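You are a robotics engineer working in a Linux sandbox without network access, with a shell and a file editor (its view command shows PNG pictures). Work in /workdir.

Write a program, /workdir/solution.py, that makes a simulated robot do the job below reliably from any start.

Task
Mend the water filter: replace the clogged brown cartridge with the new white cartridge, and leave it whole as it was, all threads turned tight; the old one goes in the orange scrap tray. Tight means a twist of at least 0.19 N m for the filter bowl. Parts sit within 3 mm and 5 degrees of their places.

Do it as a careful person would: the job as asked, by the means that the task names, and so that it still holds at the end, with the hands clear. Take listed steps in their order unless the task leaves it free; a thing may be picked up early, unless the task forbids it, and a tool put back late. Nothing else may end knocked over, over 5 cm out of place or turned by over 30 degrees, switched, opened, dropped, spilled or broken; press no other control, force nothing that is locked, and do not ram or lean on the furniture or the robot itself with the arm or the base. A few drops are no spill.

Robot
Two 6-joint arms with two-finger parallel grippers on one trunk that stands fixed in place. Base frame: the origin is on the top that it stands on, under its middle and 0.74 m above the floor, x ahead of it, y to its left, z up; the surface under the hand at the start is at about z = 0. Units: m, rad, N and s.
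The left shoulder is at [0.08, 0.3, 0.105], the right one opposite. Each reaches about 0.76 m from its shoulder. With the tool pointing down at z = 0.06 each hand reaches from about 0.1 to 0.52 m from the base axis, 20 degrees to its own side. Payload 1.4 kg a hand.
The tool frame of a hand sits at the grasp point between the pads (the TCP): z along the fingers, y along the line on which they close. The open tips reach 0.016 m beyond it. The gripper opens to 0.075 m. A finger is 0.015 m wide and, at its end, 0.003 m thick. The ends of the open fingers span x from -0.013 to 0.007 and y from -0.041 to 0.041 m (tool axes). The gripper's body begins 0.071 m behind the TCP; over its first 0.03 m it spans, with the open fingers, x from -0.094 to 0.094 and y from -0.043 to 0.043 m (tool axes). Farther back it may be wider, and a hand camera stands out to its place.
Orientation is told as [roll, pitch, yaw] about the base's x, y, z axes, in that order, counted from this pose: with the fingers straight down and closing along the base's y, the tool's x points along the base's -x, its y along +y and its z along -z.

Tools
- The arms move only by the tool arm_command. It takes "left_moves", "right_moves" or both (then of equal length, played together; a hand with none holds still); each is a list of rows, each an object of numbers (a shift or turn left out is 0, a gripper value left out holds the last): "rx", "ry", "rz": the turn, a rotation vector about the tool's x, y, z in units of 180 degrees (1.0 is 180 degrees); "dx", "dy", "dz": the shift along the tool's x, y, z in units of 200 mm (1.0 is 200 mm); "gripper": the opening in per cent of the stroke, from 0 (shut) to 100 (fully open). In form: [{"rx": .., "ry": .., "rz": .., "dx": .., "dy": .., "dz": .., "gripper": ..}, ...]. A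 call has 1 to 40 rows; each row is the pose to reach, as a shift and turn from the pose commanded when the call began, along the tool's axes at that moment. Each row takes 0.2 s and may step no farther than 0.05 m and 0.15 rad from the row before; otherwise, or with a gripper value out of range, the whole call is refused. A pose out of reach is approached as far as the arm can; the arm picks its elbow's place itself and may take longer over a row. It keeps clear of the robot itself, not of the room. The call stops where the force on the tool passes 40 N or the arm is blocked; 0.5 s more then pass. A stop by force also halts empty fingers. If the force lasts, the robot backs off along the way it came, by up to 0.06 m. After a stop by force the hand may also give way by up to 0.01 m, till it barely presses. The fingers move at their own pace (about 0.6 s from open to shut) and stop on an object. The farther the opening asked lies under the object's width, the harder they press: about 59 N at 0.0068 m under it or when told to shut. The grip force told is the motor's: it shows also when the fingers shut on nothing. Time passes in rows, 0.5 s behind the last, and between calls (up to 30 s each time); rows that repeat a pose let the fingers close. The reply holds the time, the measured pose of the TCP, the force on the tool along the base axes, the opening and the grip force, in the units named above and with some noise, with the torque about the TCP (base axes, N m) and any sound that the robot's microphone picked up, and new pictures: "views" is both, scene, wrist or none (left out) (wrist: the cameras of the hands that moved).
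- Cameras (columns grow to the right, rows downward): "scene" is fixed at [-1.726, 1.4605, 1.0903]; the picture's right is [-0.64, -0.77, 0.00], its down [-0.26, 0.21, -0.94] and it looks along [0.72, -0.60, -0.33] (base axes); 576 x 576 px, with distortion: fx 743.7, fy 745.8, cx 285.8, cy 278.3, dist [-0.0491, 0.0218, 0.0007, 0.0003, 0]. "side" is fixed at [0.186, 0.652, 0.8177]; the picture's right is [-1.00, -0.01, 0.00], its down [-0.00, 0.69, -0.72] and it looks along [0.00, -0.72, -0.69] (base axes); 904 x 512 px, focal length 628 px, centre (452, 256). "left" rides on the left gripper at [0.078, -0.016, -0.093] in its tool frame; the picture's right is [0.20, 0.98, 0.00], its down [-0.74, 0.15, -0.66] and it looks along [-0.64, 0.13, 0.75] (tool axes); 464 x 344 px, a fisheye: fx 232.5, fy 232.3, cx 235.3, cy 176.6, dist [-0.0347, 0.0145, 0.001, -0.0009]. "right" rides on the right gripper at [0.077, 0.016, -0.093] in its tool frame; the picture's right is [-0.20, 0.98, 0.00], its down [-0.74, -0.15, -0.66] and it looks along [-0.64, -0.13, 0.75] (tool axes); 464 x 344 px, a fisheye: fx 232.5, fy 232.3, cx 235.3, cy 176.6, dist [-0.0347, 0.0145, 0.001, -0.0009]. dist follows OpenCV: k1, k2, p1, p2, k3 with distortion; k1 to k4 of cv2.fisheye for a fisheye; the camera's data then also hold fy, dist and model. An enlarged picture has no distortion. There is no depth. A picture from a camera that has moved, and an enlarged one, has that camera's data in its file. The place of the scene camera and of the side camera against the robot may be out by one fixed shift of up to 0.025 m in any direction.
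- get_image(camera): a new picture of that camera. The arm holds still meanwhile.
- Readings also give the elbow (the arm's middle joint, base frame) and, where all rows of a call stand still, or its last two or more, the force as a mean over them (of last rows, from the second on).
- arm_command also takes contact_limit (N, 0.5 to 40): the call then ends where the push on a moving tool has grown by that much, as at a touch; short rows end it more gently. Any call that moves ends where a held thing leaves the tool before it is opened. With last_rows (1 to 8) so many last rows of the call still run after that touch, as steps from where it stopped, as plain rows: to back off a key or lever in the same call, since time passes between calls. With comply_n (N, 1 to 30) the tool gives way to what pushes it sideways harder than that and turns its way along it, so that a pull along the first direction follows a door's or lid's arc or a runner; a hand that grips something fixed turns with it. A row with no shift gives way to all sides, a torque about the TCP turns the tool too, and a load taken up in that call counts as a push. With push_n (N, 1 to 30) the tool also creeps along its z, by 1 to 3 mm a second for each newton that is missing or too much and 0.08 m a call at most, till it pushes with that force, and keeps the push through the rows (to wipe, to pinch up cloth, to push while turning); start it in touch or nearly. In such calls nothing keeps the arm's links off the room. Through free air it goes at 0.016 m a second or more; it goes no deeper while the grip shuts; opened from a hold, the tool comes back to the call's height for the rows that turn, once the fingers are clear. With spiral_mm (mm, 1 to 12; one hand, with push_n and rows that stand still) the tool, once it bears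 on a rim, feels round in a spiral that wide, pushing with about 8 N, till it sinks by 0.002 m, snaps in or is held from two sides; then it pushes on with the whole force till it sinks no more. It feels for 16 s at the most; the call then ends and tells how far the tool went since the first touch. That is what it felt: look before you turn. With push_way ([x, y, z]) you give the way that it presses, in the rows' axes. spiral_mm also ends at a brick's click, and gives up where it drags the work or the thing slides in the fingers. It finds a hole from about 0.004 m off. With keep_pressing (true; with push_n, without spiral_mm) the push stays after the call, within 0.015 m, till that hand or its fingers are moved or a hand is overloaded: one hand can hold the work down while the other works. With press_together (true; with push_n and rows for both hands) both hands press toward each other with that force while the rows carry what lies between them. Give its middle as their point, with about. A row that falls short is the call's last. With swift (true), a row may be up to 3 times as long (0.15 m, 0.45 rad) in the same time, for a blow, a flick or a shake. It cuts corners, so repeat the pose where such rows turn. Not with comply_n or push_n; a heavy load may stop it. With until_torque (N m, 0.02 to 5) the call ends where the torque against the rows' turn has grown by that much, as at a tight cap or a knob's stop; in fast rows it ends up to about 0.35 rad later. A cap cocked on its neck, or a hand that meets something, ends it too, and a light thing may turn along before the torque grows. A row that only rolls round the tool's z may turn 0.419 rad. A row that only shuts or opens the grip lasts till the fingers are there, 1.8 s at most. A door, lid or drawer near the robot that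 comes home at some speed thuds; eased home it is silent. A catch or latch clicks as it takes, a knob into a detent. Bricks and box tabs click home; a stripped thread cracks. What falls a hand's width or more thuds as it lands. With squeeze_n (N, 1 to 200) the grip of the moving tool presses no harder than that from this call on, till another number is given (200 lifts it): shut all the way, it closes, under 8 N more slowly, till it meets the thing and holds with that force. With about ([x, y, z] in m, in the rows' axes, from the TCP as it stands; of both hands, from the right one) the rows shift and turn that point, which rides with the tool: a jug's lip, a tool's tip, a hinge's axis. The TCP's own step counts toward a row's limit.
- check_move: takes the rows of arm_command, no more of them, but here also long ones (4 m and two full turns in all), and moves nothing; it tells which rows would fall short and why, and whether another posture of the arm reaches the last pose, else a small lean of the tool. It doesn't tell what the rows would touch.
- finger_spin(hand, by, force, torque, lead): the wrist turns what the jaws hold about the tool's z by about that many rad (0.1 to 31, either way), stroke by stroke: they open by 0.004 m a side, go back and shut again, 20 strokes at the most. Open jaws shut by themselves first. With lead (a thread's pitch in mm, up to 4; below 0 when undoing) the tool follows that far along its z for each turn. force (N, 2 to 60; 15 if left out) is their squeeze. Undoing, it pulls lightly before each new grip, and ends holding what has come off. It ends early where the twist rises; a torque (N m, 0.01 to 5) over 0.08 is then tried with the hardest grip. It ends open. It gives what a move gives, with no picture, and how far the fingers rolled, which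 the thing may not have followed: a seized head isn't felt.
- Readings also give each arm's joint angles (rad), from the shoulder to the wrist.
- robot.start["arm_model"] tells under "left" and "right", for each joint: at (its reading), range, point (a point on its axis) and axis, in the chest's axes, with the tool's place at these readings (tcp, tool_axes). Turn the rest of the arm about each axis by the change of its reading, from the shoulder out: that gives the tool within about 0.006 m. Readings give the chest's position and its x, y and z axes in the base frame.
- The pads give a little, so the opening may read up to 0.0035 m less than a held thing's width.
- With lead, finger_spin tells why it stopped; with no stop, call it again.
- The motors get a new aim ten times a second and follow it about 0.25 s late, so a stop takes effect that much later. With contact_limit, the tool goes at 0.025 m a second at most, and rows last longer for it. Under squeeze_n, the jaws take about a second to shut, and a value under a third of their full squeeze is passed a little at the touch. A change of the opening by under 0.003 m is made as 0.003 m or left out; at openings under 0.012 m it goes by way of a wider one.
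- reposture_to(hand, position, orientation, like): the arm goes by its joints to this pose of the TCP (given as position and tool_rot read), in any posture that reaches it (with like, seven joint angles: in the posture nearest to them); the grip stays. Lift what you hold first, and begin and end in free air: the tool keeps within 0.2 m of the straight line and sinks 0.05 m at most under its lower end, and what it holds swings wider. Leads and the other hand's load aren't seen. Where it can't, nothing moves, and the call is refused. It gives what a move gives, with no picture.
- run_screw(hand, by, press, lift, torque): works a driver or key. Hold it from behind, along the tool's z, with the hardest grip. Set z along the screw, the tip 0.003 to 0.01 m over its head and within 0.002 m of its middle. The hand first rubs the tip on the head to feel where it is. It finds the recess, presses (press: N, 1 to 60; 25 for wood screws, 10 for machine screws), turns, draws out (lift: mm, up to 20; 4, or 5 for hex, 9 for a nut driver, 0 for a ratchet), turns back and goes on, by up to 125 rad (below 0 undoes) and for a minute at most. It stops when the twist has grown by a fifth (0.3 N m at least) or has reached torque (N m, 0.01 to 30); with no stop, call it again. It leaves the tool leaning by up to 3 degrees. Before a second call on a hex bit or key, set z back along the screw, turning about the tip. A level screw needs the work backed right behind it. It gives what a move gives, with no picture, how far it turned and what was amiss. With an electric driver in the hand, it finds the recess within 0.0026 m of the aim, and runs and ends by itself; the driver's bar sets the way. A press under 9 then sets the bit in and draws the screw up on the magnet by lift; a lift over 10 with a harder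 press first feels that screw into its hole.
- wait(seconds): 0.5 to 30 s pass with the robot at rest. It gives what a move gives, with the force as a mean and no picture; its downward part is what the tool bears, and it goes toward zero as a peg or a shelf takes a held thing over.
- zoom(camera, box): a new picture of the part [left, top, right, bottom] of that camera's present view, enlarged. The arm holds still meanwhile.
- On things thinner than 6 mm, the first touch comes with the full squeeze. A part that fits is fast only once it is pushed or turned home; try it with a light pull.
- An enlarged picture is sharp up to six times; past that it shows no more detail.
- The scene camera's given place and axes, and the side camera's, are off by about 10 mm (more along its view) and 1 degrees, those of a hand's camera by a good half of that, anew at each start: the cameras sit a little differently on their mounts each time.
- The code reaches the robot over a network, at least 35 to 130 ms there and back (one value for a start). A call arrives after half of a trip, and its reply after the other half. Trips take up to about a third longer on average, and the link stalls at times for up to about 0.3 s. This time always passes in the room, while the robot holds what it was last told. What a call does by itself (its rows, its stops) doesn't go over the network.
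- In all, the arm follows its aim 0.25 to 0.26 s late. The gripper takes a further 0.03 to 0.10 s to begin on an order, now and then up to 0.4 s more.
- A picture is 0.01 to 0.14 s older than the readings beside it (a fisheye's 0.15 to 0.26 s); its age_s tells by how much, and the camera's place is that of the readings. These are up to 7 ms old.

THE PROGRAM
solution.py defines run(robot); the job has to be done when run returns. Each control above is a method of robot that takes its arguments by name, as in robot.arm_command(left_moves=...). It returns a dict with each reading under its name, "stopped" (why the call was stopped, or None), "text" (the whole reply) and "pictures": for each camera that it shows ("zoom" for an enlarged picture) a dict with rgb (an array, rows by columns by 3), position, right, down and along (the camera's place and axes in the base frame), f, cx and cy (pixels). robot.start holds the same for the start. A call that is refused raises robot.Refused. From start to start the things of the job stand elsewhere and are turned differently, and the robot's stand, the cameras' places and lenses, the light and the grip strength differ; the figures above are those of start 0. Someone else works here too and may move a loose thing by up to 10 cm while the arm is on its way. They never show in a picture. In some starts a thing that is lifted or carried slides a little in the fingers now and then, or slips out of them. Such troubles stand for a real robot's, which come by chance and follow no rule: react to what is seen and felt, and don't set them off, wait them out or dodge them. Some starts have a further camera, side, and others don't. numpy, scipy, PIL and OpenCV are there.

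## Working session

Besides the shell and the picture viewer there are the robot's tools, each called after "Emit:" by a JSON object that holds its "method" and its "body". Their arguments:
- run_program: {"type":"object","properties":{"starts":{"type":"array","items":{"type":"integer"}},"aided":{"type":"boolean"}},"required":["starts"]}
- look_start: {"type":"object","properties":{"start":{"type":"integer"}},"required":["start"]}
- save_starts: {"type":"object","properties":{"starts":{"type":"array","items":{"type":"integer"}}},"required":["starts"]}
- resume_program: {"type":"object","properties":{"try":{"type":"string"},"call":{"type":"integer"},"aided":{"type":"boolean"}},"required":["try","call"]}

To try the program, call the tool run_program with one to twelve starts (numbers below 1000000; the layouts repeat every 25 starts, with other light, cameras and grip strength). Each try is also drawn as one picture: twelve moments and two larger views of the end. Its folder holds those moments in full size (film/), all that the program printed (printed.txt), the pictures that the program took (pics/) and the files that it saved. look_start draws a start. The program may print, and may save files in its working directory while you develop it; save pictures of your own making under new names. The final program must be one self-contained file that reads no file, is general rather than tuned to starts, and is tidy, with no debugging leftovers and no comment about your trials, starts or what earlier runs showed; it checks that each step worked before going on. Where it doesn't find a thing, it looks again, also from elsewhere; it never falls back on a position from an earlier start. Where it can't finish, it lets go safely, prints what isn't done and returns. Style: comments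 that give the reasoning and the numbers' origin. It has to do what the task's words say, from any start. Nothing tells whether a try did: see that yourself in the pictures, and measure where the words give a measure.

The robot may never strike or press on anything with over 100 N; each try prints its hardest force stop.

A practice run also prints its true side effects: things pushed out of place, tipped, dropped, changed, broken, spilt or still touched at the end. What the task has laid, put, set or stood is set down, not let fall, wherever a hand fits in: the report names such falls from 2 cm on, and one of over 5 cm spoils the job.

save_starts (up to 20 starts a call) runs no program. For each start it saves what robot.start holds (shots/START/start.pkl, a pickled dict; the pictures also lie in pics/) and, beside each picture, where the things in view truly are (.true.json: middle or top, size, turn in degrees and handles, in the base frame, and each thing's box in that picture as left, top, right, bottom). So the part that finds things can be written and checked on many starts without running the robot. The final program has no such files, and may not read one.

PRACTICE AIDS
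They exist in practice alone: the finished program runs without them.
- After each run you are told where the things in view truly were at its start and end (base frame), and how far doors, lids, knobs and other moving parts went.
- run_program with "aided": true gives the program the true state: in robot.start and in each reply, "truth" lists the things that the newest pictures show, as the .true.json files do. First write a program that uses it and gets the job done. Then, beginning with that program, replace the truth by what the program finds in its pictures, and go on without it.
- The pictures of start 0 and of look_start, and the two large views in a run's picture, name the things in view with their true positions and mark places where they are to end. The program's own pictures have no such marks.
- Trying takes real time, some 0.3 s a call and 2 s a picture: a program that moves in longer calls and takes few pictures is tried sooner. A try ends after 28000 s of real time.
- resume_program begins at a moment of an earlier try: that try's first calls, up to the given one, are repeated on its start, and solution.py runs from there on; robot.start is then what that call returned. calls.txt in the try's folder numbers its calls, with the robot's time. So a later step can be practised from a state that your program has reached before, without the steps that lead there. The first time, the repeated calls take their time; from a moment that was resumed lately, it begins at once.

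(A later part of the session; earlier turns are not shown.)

View /workdir/pics/m.png

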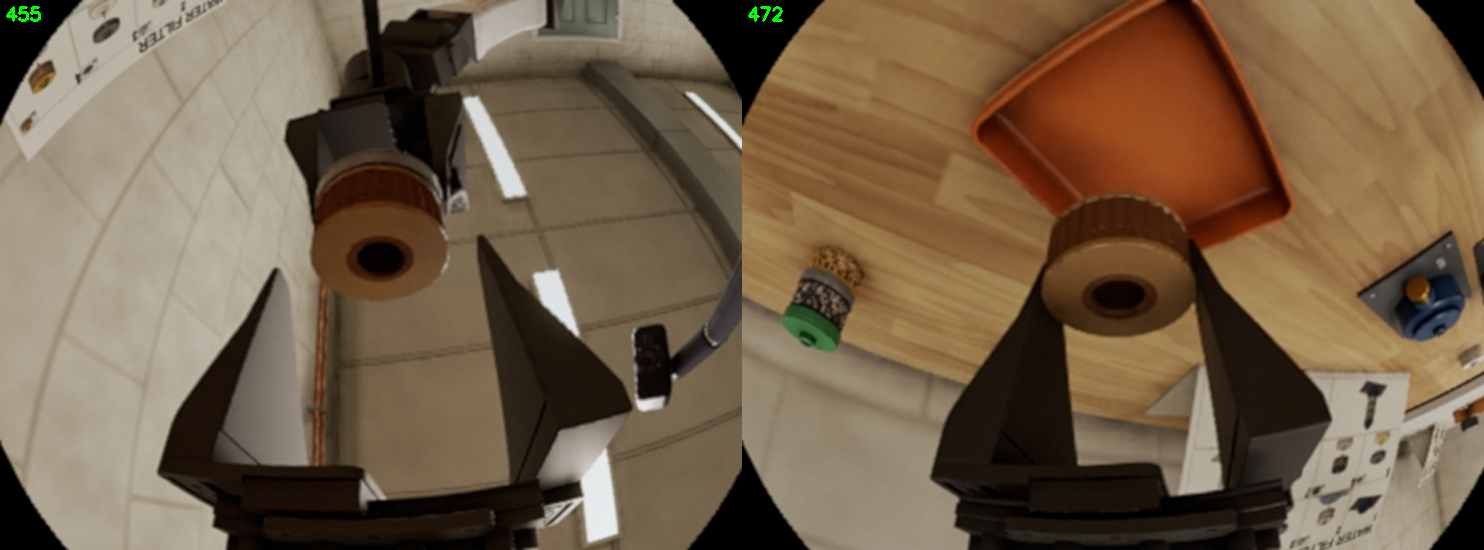

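```bash
cd /workdir; ls; wc -l src/*.py; cat src/p1.py src/p2.py
```

```text
b.sh
d.sh
dev
pics
resume.txt
runs
shots
solution.py
src
src_030
src_031
src_035
start0
summ.py
   92 src/dev0.py
   23 src/e1.py
    4 src/e2.py
   15 src/e3.py
   12 src/e4.py
   25 src/e5.py
    8 src/e6.py
   23 src/e7.py
  170 src/p1.py
  290 src/p2.py
  205 src/p3.py
  152 src/p4.py
  113 src/p5.py
   98 src/p6.py
  243 src/p7.py
  393 src/p8.py
    1 src/x0.py
 1867 total
"""Mend the water filter: swap the clogged brown cartridge for the white one.

From the bottom up the filter is: a base bolted to the table, the brown
cartridge, a mesh, the resin cartridge, a mesh, the carbon cartridge, the green
strainer, and over them all the screwed-on bowl. Each part has a spigot on top
and a socket below. A cartridge sits loose on its spigot; the meshes and the
strainer are push fits, so each comes up with the cartridge under it.

The arms' readings are a centimetre out, and the spigots allow about 2 mm. So
the readings only steer short moves: before every grasp and every fit the hand's
own camera measures the parts against the fingers and against each other.

Units are m, rad and N. A pose is a pair (position, rotation matrix).
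"""
import itertools
from collections import namedtuple

import cv2
import numpy as np
from scipy.sparse.csgraph import dijkstra
from scipy.spatial import ConvexHull
from scipy.spatial.distance import cdist
from scipy.spatial.transform import Rotation


class Trouble(Exception):
    """A step did not work out."""


class Blocked(Trouble):
    """An arm finds no clear way to where it should go."""


# ---------------------------------------------------------------- geometry

UP = np.array([0.0, 0.0, 1.0])
LEVEL = np.eye(3)
DOWN = np.diag([-1.0, 1.0, -1.0])  # the tool's axes with the fingers straight down
DEG = np.pi / 180
norm = np.linalg.norm


def rot(vector):
    vector = np.asarray(vector, float)
    return Rotation.from_rotvec(vector.reshape(-1, 3)).as_matrix().reshape(vector.shape + (3,))


def rotvec(R):
    return Rotation.from_matrix(R).as_rotvec()


def yawed(angle):
    return rot(np.multiply.outer(angle, UP))


def heading(angle):
    return np.stack([np.cos(angle), np.sin(angle), 0 * angle], -1)


def bearing(vector):
    return np.arctan2(vector[..., 1], vector[..., 0])


def leaning(yaw, tilt):
    """The tool with its fingers tilted from straight down toward the heading yaw."""
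    return yawed(yaw) @ rot(np.multiply.outer(tilt, [0, -1, 0])) @ DOWN


def swing(a, b):
    """The shortest rotation vector that turns the unit vector a into b."""
    axis = np.cross(a, b)
    return axis * np.arctan2(norm(axis), a @ b) / (norm(axis) + 1e-12)


def compose(a, b):
    """Pose b, given in the axes of pose a (or of many poses a), in the outer axes."""
    return a[0] + a[1] @ b[0], a[1] @ b[1]


def inverse(a):
    return -a[1].T @ a[0], a[1].T


def shifted(pose, by):
    return pose[0] + by, pose[1]


def backed(pose, distance):
    """The tool drawn back along its fingers."""
    return pose[0] - distance * pose[1][..., 2], pose[1]


def raised(pose, height):
    """A thing moved along its own axis."""
    return backed(pose, -height)


def mated(slot, seat, R):
    """The tool's pose, near the orientation R, that puts slot (in tool axes) on seat, axis to axis."""
    R = rot(swing(R @ slot[1][:, 2], seat[1][:, 2])) @ R
    return seat[0] - R @ slot[0], R


def arc(pose, axis, angle, step):
    """Poses that swing about the z of the pose axis."""
    turns = rot(np.outer(np.linspace(0, angle, int(abs(angle) / step) + 2), axis[1][:, 2]))
    return list(zip(axis[0] + turns @ (pose[0] - axis[0]), turns @ pose[1]))


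def bent(poses, by):
    """The same path, shifted little by little until it ends that much aside."""
    return [shifted(pose, by * share) for pose, share in zip(poses, np.linspace(0, 1, len(poses)))]


def circle(radius, z, n=12):
    return radius * heading(np.arange(n) * 2 * np.pi / n) + z * UP


def between(a, b, n):
    """n poses in even steps from a to b, without a itself."""
    turn = rotvec(b[1] @ a[1].T)
    return [(a[0] + (b[0] - a[0]) * k / n, rot(turn * k / n) @ a[1]) for k in range(1, n + 1)]


# -------------------------------------------------------------- kinematics
# Lengths and joint ranges are those of robot.start["arm_model"].

UPPER_ARM, FOREARM, ELBOW_KINK = 0.264, 0.2522, 0.2403
SHOULDER_OUT, SHOULDER_UP, WRIST_LINK = 0.02, 0.105, 0.074
WRIST = np.array([-0.044, 0.0, -0.167])  # where the last two axes cross, in tool axes
JOINT_LOW = np.array([-2.58, -1.53, 0.04, -1.53, -1.53, -2.05])
JOINT_HIGH = np.array([2.58, 2.05, 3.05, 1.53, 1.53, 2.05])


def solve_arm(foot, p, R):
    """Joint angles for tool poses, how far they are inside their ranges, and the arm's corners."""
    wrist = p + R @ WRIST
    azimuth = bearing(wrist - foot)
    out, across = heading(azimuth), heading(azimuth + np.pi / 2)
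    x, z = R[..., 0], R[..., 2]
    pitch = np.arctan2((z * out).sum(-1), z[..., 2]) % (2 * np.pi)
    side = np.arcsin(np.clip((z * across).sum(-1), -1, 1))
    link = np.sin(pitch)[..., None] * out + np.cos(pitch)[..., None] * UP
    back = np.cross(across, link)
    roll = np.arctan2((np.cross(back, x) * z).sum(-1), (back * x).sum(-1))
    shoulder, knuckle = foot + SHOULDER_OUT * out + SHOULDER_UP * UP, wrist - WRIST_LINK * link
    span = knuckle - shoulder
    length = norm(span, axis=-1)
    bend = np.arccos(np.clip((length**2 - UPPER_ARM**2 - FOREARM**2) / (2 * UPPER_ARM * FOREARM), -1, 1))
    lift = np.arctan2((span * out).sum(-1), span[..., 2]) - np.arctan2(
        FOREARM * np.sin(bend), UPPER_ARM + FOREARM * np.cos(bend))
    q = np.stack([azimuth, lift, bend + ELBOW_KINK, pitch - lift - bend - ELBOW_KINK, side, roll], -1)
    # A stretched elbow or a wrist over the foot's axis needs wide swings for small steps.
    room = np.minimum.reduce([np.minimum(q - JOINT_LOW, JOINT_HIGH - q).min(-1), 5 * (0.515 - length),
                              10 * (((wrist - foot) * out).sum(-1) - 0.05)])
    elbow = shoulder + UPPER_ARM * (np.sin(lift)[..., None] * out + np.cos(lift)[..., None] * UP)
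    return q, room, (shoulder, elbow, knuckle, wrist, back)


def tool_at(foot, q):
    """The tool's poses at these joint angles."""
    azimuth, lift, bend, wrist_pitch, side, roll = np.moveaxis(q, -1, 0)[..., None]
    out, across = heading(azimuth[..., 0]), heading(azimuth[..., 0] + np.pi / 2)
    upper, fore, link = (np.sin(angle) * out + np.cos(angle) * UP
                         for angle in (lift, lift + bend - ELBOW_KINK, lift + bend + wrist_pitch))
    wrist = foot + SHOULDER_OUT * out + SHOULDER_UP * UP + UPPER_ARM * upper + FOREARM * fore + WRIST_LINK * link
    z, back = np.cos(side) * link + np.sin(side) * across, np.cross(across, link)
    x = np.cos(roll) * back + np.sin(roll) * np.cross(z, back)
    R = np.stack([x, np.cross(z, x), z], -1)
    return wrist - R @ WRIST, R


# --------------------------------------------------------------- obstacles
# An obstacle is a function that gives each point's distance from it.

def post(centre, radius, top):
    def distance(X):
        out, over = norm(X[..., :2] - centre[:2], axis=-1) - radius, X[..., 2] - top
        return np.hypot(np.maximum(out, 0), np.maximum(over, 0)) + np.minimum(np.maximum(out, over), 0)
    return distance


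def convex(pose, faces):
    """A body bounded by faces (normal, offset) in its own axes."""
    normals = np.array([n for n, _ in faces], float)
    offsets = np.array([d for _, d in faces])
    return lambda X: ((X - pose[0]) @ pose[1] @ normals.T - offsets).max(-1)


def block(pose, half_x, half_y, top):
    def distance(X):
        local = (X - pose[0]) @ pose[1]
        beyond = np.concatenate([abs(local[..., :2]), local[..., 2:]], -1) - [half_x, half_y, top]
        return norm(np.maximum(beyond, 0), axis=-1) + np.minimum(beyond.max(-1), 0)
    return distance


def rod(a, b, radius):
    def distance(X):
        along = ((X - a) * (b - a)).sum(-1) / ((b - a)**2).sum(-1)
        return norm(X - a - np.clip(along, 0, 1)[..., None] * (b - a), axis=-1) - radius
    return distance


def balls(centres, radii):
    return lambda X: (cdist(X.reshape(-1, 3), centres) - radii).min(-1).reshape(X.shape[:-1])


def fixtures():
    """The table and the robot's own mast, which leans back from a round foot at the origin."""
    return {"table": lambda X: X[..., 2],
            "mast foot": post(np.zeros(3), 0.04, 0.085),
            "mast": rod(np.array([0.01, 0, 0.06]), np.array([-0.145, 0, 0.6]), 0.021)}


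# The hand as balls (x, y, z, radius) in tool axes, sized from pictures of it and from
# the robot's description. A finger's y counts from its inner face.
FINGER_BALLS = np.array([[1, 2, 10, 7], [-6, 4, -8, 12], [-22, 6, -24, 12], [0, 10, -32, 14],
                         [-42, 12, -46, 17], [-2, 15, -55, 18], [-70, 12, -66, 15]]) / 1000
PALM_BALLS = np.array([[x, y, -89, 18] for x in (-78, -44, -10) for y in (-32, 0, 32)]
                      + [[-44, 0, -125, 36], [30, 0, -100, 12], [55, 0, -100, 12]]) / 1000
CAMERA_BALL = np.array([0.087, 0.018, -0.11, 0.02])  # on the right hand; mirrored on the left


# -------------------------------------------------------------------- arms

FULL_OPENING = 0.075
OUT_OF_REACH = "out of reach"  # the robot's words for a row that fell short
DRAG = np.array([0.13, 0.16, 0.13, 0.5, 0.45, 0.5]) * DEG  # two thirds of the lag that friction gives each joint
LEVER = np.array([0.3, 0.3, 0.3, 0.24, 0.17, 0.12])  # about how far the hand moves per radian of each joint


def camera_pose(picture):
    axes = np.transpose([picture[name] for name in ("right", "down", "along")])
    return np.array(picture["position"], float), Rotation.from_matrix(axes).as_matrix()


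class Arm:
    """One arm: its readings, its shape, and moves that check their own outcome."""

    def __init__(self, robot, side, room):
        self.robot, self.side, self.room = robot, side, room
        self.mirror = np.array([1, 1 if side == "right" else -1, 1])
        self.foot = np.array(robot.start["arm_model"][side]["point"][0]) * [1, 1, 0]
        self.base = block((self.foot, LEVEL), 0.032, 0.105, 0.056)  # as check_move has it
        self.other = None
        self.held = None  # the pile in the fingers, with its pose in tool axes
        self.hold = self.stance = None  # how it was taken, and how it seemed to lean as it stood
        self.way_out = None  # where to draw back to while the hand is at work on something
        self.rest = self.look_pose(-30, 0, 0.3)  # with the elbow over the foot, out of the other hand's way
        self.failed = []  # joint angles at which something went wrong
        self.table_tint = None
        self.note(robot.start)
        # The camera's pose in tool axes, as the robot gives it and as measured.
        self.given_camera = self.camera = compose(inverse(self.pose), camera_pose(robot.start["pictures"][side]))
        self.aim = self.pose  # the commanded pose; the soft joints rest a few mm off it

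    def note(self, reply):
        def read(name):
            return np.array(reply[f"{self.side}_{name}"], float)
        self.pose = read("position"), Rotation.from_euler("xyz", read("tool_rot")).as_matrix() @ DOWN
        self.force, self.torque, self.gap = read("ft_force"), read("torque"), float(read("finger_gap"))

    def azimuth(self, point):
        return bearing(point - self.foot)

    def body(self, p, R, opening=None):
        """Balls that cover the arm at these poses: 13 for the links, then palm, fingers and load.

        With an opening, the hand is taken to be empty and that far open.
        """
        _, room, (shoulder, elbow, knuckle, wrist, back) = solve_arm(self.foot, p, R)
        links = [shoulder + (elbow - shoulder) * t for t in np.linspace(0, 1, 6)]
        links += [elbow + (knuckle - elbow) * t for t in np.linspace(0.2, 1, 5)] + [wrist, wrist - 0.06 * back]
        radii = [0.05] + [0.035] * 4 + [0.045] + [0.03] * 4 + [0.04, 0.036, 0.036]
        finger = FINGER_BALLS + [0, (opening or self.gap) / 2, 0, 0]
        hand = np.vstack([PALM_BALLS, CAMERA_BALL * [*self.mirror, 1], finger, finger * [1, -1, 1, 1]]
                         + ([self.held.balls()] if self.held and not opening else []))
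        centres = p[..., None, :] + hand[:, :3] @ np.swapaxes(R, -1, -2)
        return np.concatenate([np.stack(links, -2), centres], -2), np.r_[radii, hand[:, 3]], room

    def clearance(self, p, R, target=None, opening=None):
        """Least distance from anything at each pose; the end of a joint's range counts as near.

        With a target, the poses are those of some later work on it: the hand may meet
        it, the fingers may come near the table, and the other arm will be at rest.
        """
        centres, radii, room = self.body(p, R, opening)
        hand, fingers = 13, 14 + len(PALM_BALLS)
        other = self.other.body(*self.other.rest, FULL_OPENING) if target else self.other.body(*self.other.pose)
        other[1][5] = 0.09  # the robot's own guard keeps this far from an elbow
        obstacles = {**self.room, "arm": balls(*other[:2]), "its base": self.other.base}
        least = 0.15 * (room - 0.03)
        for key, distance in obstacles.items():
            part = slice(1, hand if key is target else fingers if target and key == "table" else None)
            least = np.minimum(least, (distance(centres[..., part, :]) - radii[part]).min(-1))
        for own in (self.base, rod(centres[..., :1, :], centres[..., 5:6, :], 0.036)):
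            least = np.minimum(least, (own(centres[..., hand:, :]) - radii[hand:]).min(-1))
        return least

    def look_pose(self, inward, roll, reach=0.26):
        """A pose high over everything: the leaflet is 0.265 m tall, and z = 0.33 needs this much tilt."""
        azimuth, roll = np.array([inward, roll]) * self.mirror[1] * DEG
        return self.foot + reach * heading(azimuth) + 0.33 * UP, leaning(azimuth, 52 * DEG) @ yawed(roll)

    def rows(self, poses, gripper=None):
        rows, last = [], np.zeros(3)
        for pose in poses:
            shift, turn = compose(inverse(self.aim), pose)
            turn = rotvec(turn)
            # Past half a turn the vector has to go on growing, or the wrist would go back the other way.
            last = min(turn, turn * (1 - 2 * np.pi / (norm(turn) + 1e-9)), key=lambda v: norm(v - last) + 1e-6 * norm(v))
            row = dict(zip(("dx", "dy", "dz", "rx", "ry", "rz"), np.r_[shift / 0.2, last / np.pi].tolist()))
            rows.append(row if gripper is None else dict(row, gripper=gripper))
        return rows

    def play(self, poses, gripper=None, **options):
        return play({self: poses}, gripper, **options)

    def reaches(self, poses):
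        """Asks the robot, whose guard knows its shape better. The first rows may lead out of a tight spot."""
        picks = np.unique(np.linspace(min(2, len(poses) - 1), len(poses) - 1, 40).astype(int))
        reply = self.robot.check_move(**{self.side + "_moves": self.rows([poses[k] for k in picks])})
        return "every row is in reach" in reply["text"]

    def line(self, pose, step=0.02, start=None):
        start = start or self.aim
        size = max(norm(pose[0] - start[0]), 0.2 * norm(rotvec(pose[1] @ start[1].T)))
        return between(start, pose, max(1, int(np.ceil(size / step))))

    def joints(self, pose):
        return solve_arm(self.foot, *pose)[0]

    def nudge(self, pose, step=0.01):
        """A short move in free air that allows for friction, so that the reading ends on pose.

        Any lag beyond friction's comes from a load or from a stop. Counting the aim anew leaves it in place.
        """
        now, goal = self.joints(self.pose), self.joints(pose)
        lag = np.clip(self.joints(self.aim) - now, -1.5 * DRAG, 1.5 * DRAG)
        self.aim = tool_at(self.foot, now + lag)
        lead = np.clip(lag + 3 * (goal - now), np.minimum(lag, -DRAG), np.maximum(lag, DRAG))
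        aim = tool_at(self.foot, goal + lead)
        return self.play(self.line(aim, step) + [aim])

    def glide(self, pose, step=0.01):
        """Like nudge, where a stop means that something is in the way."""
        stopped = self.nudge(pose, step)
        if stopped:
            raise Trouble(f"the {self.side} hand was stopped: {stopped}")

    def back_out(self):
        """Draws back from the work, as far as the joints allow."""
        way_out, self.way_out = self.way_out, None
        stopped = self.nudge(way_out)
        if stopped and stopped != OUT_OF_REACH:
            raise Trouble(f"the {self.side} hand was stopped as it drew back: {stopped}")

    def grip(self, opening, squeeze=200):
        self.play([self.aim], float(np.clip(opening / FULL_OPENING, 0, 1) * 100), squeeze_n=squeeze)

    def lean(self, R):
        """How far the load leans with the tool at these orientations."""
        return np.arccos(abs(R[..., 2, :] @ self.held.pose[1][:, 2]).clip(0, 1)) if self.held else 0

    def route(self, goal, steepest, seed):
        """Poses from here to goal, along a roadmap of straight moves of the joints that favours open space."""
        rng, count = np.random.default_rng(seed), 500 * (seed + 1)
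        ends = np.array([self.joints(self.aim), self.joints(goal)])
        azimuth = rng.uniform(ends[:, 0].min() - 0.5, ends[:, 0].max() + 0.5, count)
        p = self.foot + rng.uniform(0.14, 0.38, (count, 1)) * heading(azimuth) + rng.uniform(0.1, 0.38, (count, 1)) * UP
        yaw = azimuth + rng.normal(0, 0.8, count)
        if steepest < 30 * DEG:
            R = yawed(yaw - bearing(goal[1][:, 1]) + np.pi / 2) @ goal[1]
        else:
            R = leaning(yaw, rng.uniform(0, 90 * DEG, count)) @ yawed(rng.normal(0, 0.6, count))
        spread = solve_arm(self.foot, p, R)[0][(self.clearance(p, R) > 0.025) & (self.lean(R) < steepest)][:60 * (seed + 1)]
        near = np.repeat(ends, 80, 0) + rng.normal(size=(160, 6)) * rng.uniform(0.05, 0.3, (160, 1))

        def clearance(q):
            p, R = tool_at(self.foot, q)
            return np.where(self.lean(R) < steepest, self.clearance(p, R), -1)

        def toll(clear):
            return 1 + (np.maximum(0.05 - clear, 0) / 0.012)**2

        near = near[np.argsort(-clearance(near).reshape(2, 80))[:, :12] + [[0], [80]]].reshape(-1, 6)
        nodes = np.vstack([ends, near, spread])
        least = min(0.012, clearance(ends).min() - 0.002)
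        length = norm((nodes[:, None] - nodes) * LEVER, axis=-1) + 1e-6
        cost, checked = length + 0.03, set()  # what a move costs at least, until it has been checked
        while True:
            total, previous = dijkstra(np.where(np.isfinite(cost), cost, 0), indices=1, return_predecessors=True)
            if not np.isfinite(total[0]):
                return None
            chain = [0]
            while chain[-1] != 1:
                chain.append(previous[chain[-1]])
            unchecked = [move for move in zip(chain, chain[1:]) if move not in checked]
            if not unchecked:
                break
            for i, j in unchecked:
                clear = clearance(np.linspace(nodes[i], nodes[j], int(length[i, j] / 0.015) + 2))
                cost[i, j] = cost[j, i] = (0.03 + length[i, j] * toll(clear).mean()) if clear.min() > least else np.inf
                checked |= {(i, j), (j, i)}
        q = np.vstack([np.linspace(nodes[i], nodes[j], int(length[i, j] / 0.004) + 2)[1:] for i, j in zip(chain, chain[1:])])
        poses = [self.aim]
        for pose in zip(*tool_at(self.foot, q)):
            if len(self.line(pose, 0.022, poses[-1])) > 1:
                poses.append(pose)
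        return poses[1:] + self.line(goal, 0.022, poses[-1])

    def travel(self, goal):
        """A load is kept level if there is a way; the carbon cartridge always is, since it stands loose on its mesh."""
        level = max(self.lean(self.aim[1]), self.lean(goal[1])) + 15 * DEG
        for seed in range(3):
            poses = self.route(goal, level if self.held and (seed < 1 or CARBON in self.held.parts) else np.pi, seed)
            if poses and self.reaches(poses):
                stopped = self.play(poses + [goal])
                if stopped:
                    raise Trouble(f"the {self.side} arm was stopped on its way: {stopped}")
                return
        self.failed.append(self.joints(goal))
        raise Blocked(f"the {self.side} arm finds no clear way")


def play(moves, gripper=None, **options):
    """Plays lists of poses on one or both arms. Returns why the robot stopped or fell short, or None."""
    count, robot = max(len(poses) for poses in moves.values()), next(iter(moves)).robot
    for first in range(0, count, 40):
        picks = range(first, min(first + 40, count))
        parts = {arm: [poses[min(k, len(poses) - 1)] for k in picks] for arm, poses in moves.items()}
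        reply = robot.arm_command(**{arm.side + "_moves": arm.rows(poses, gripper) for arm, poses in parts.items()},
                                  **options)
        stopped = reply["stopped"] or (OUT_OF_REACH if OUT_OF_REACH in reply["text"] else None)
        for arm, poses in parts.items():
            arm.note(reply)
            arm.other.note(reply)
            arm.aim = arm.pose if stopped else poses[-1]
        if stopped:
            return stopped
    return None


def rise(arm):
    """Poses from the start up to looking height, before anything is known of the table.

    The hand tilts late, unless its reach asks for it sooner, and its camera keeps over one
    spot. So it sweeps little space that it didn't fill at the start.
    """
    p, R = arm.aim
    azimuth, camera = arm.azimuth(p), CAMERA_BALL[:3] * [1, 0, 1]
    poses, spot = [arm.aim], p + R @ camera
    for z in np.linspace(p[2], 0.33, 16)[1:]:
        tilts = np.linspace(np.interp(z, [0.17, 0.33], [0, 50]), 60, 40) * DEG
        turned = rot(-np.outer(tilts, heading(azimuth + np.pi / 2))) @ R
        places = (spot - turned @ camera) * [1, 1, 0] + z * UP
        k = np.argmax(solve_arm(arm.foot, places, turned)[1] > 0.06)
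        poses += arm.line((places[k], turned[k]), 0.025, poses[-1])
    return poses[1:]
```

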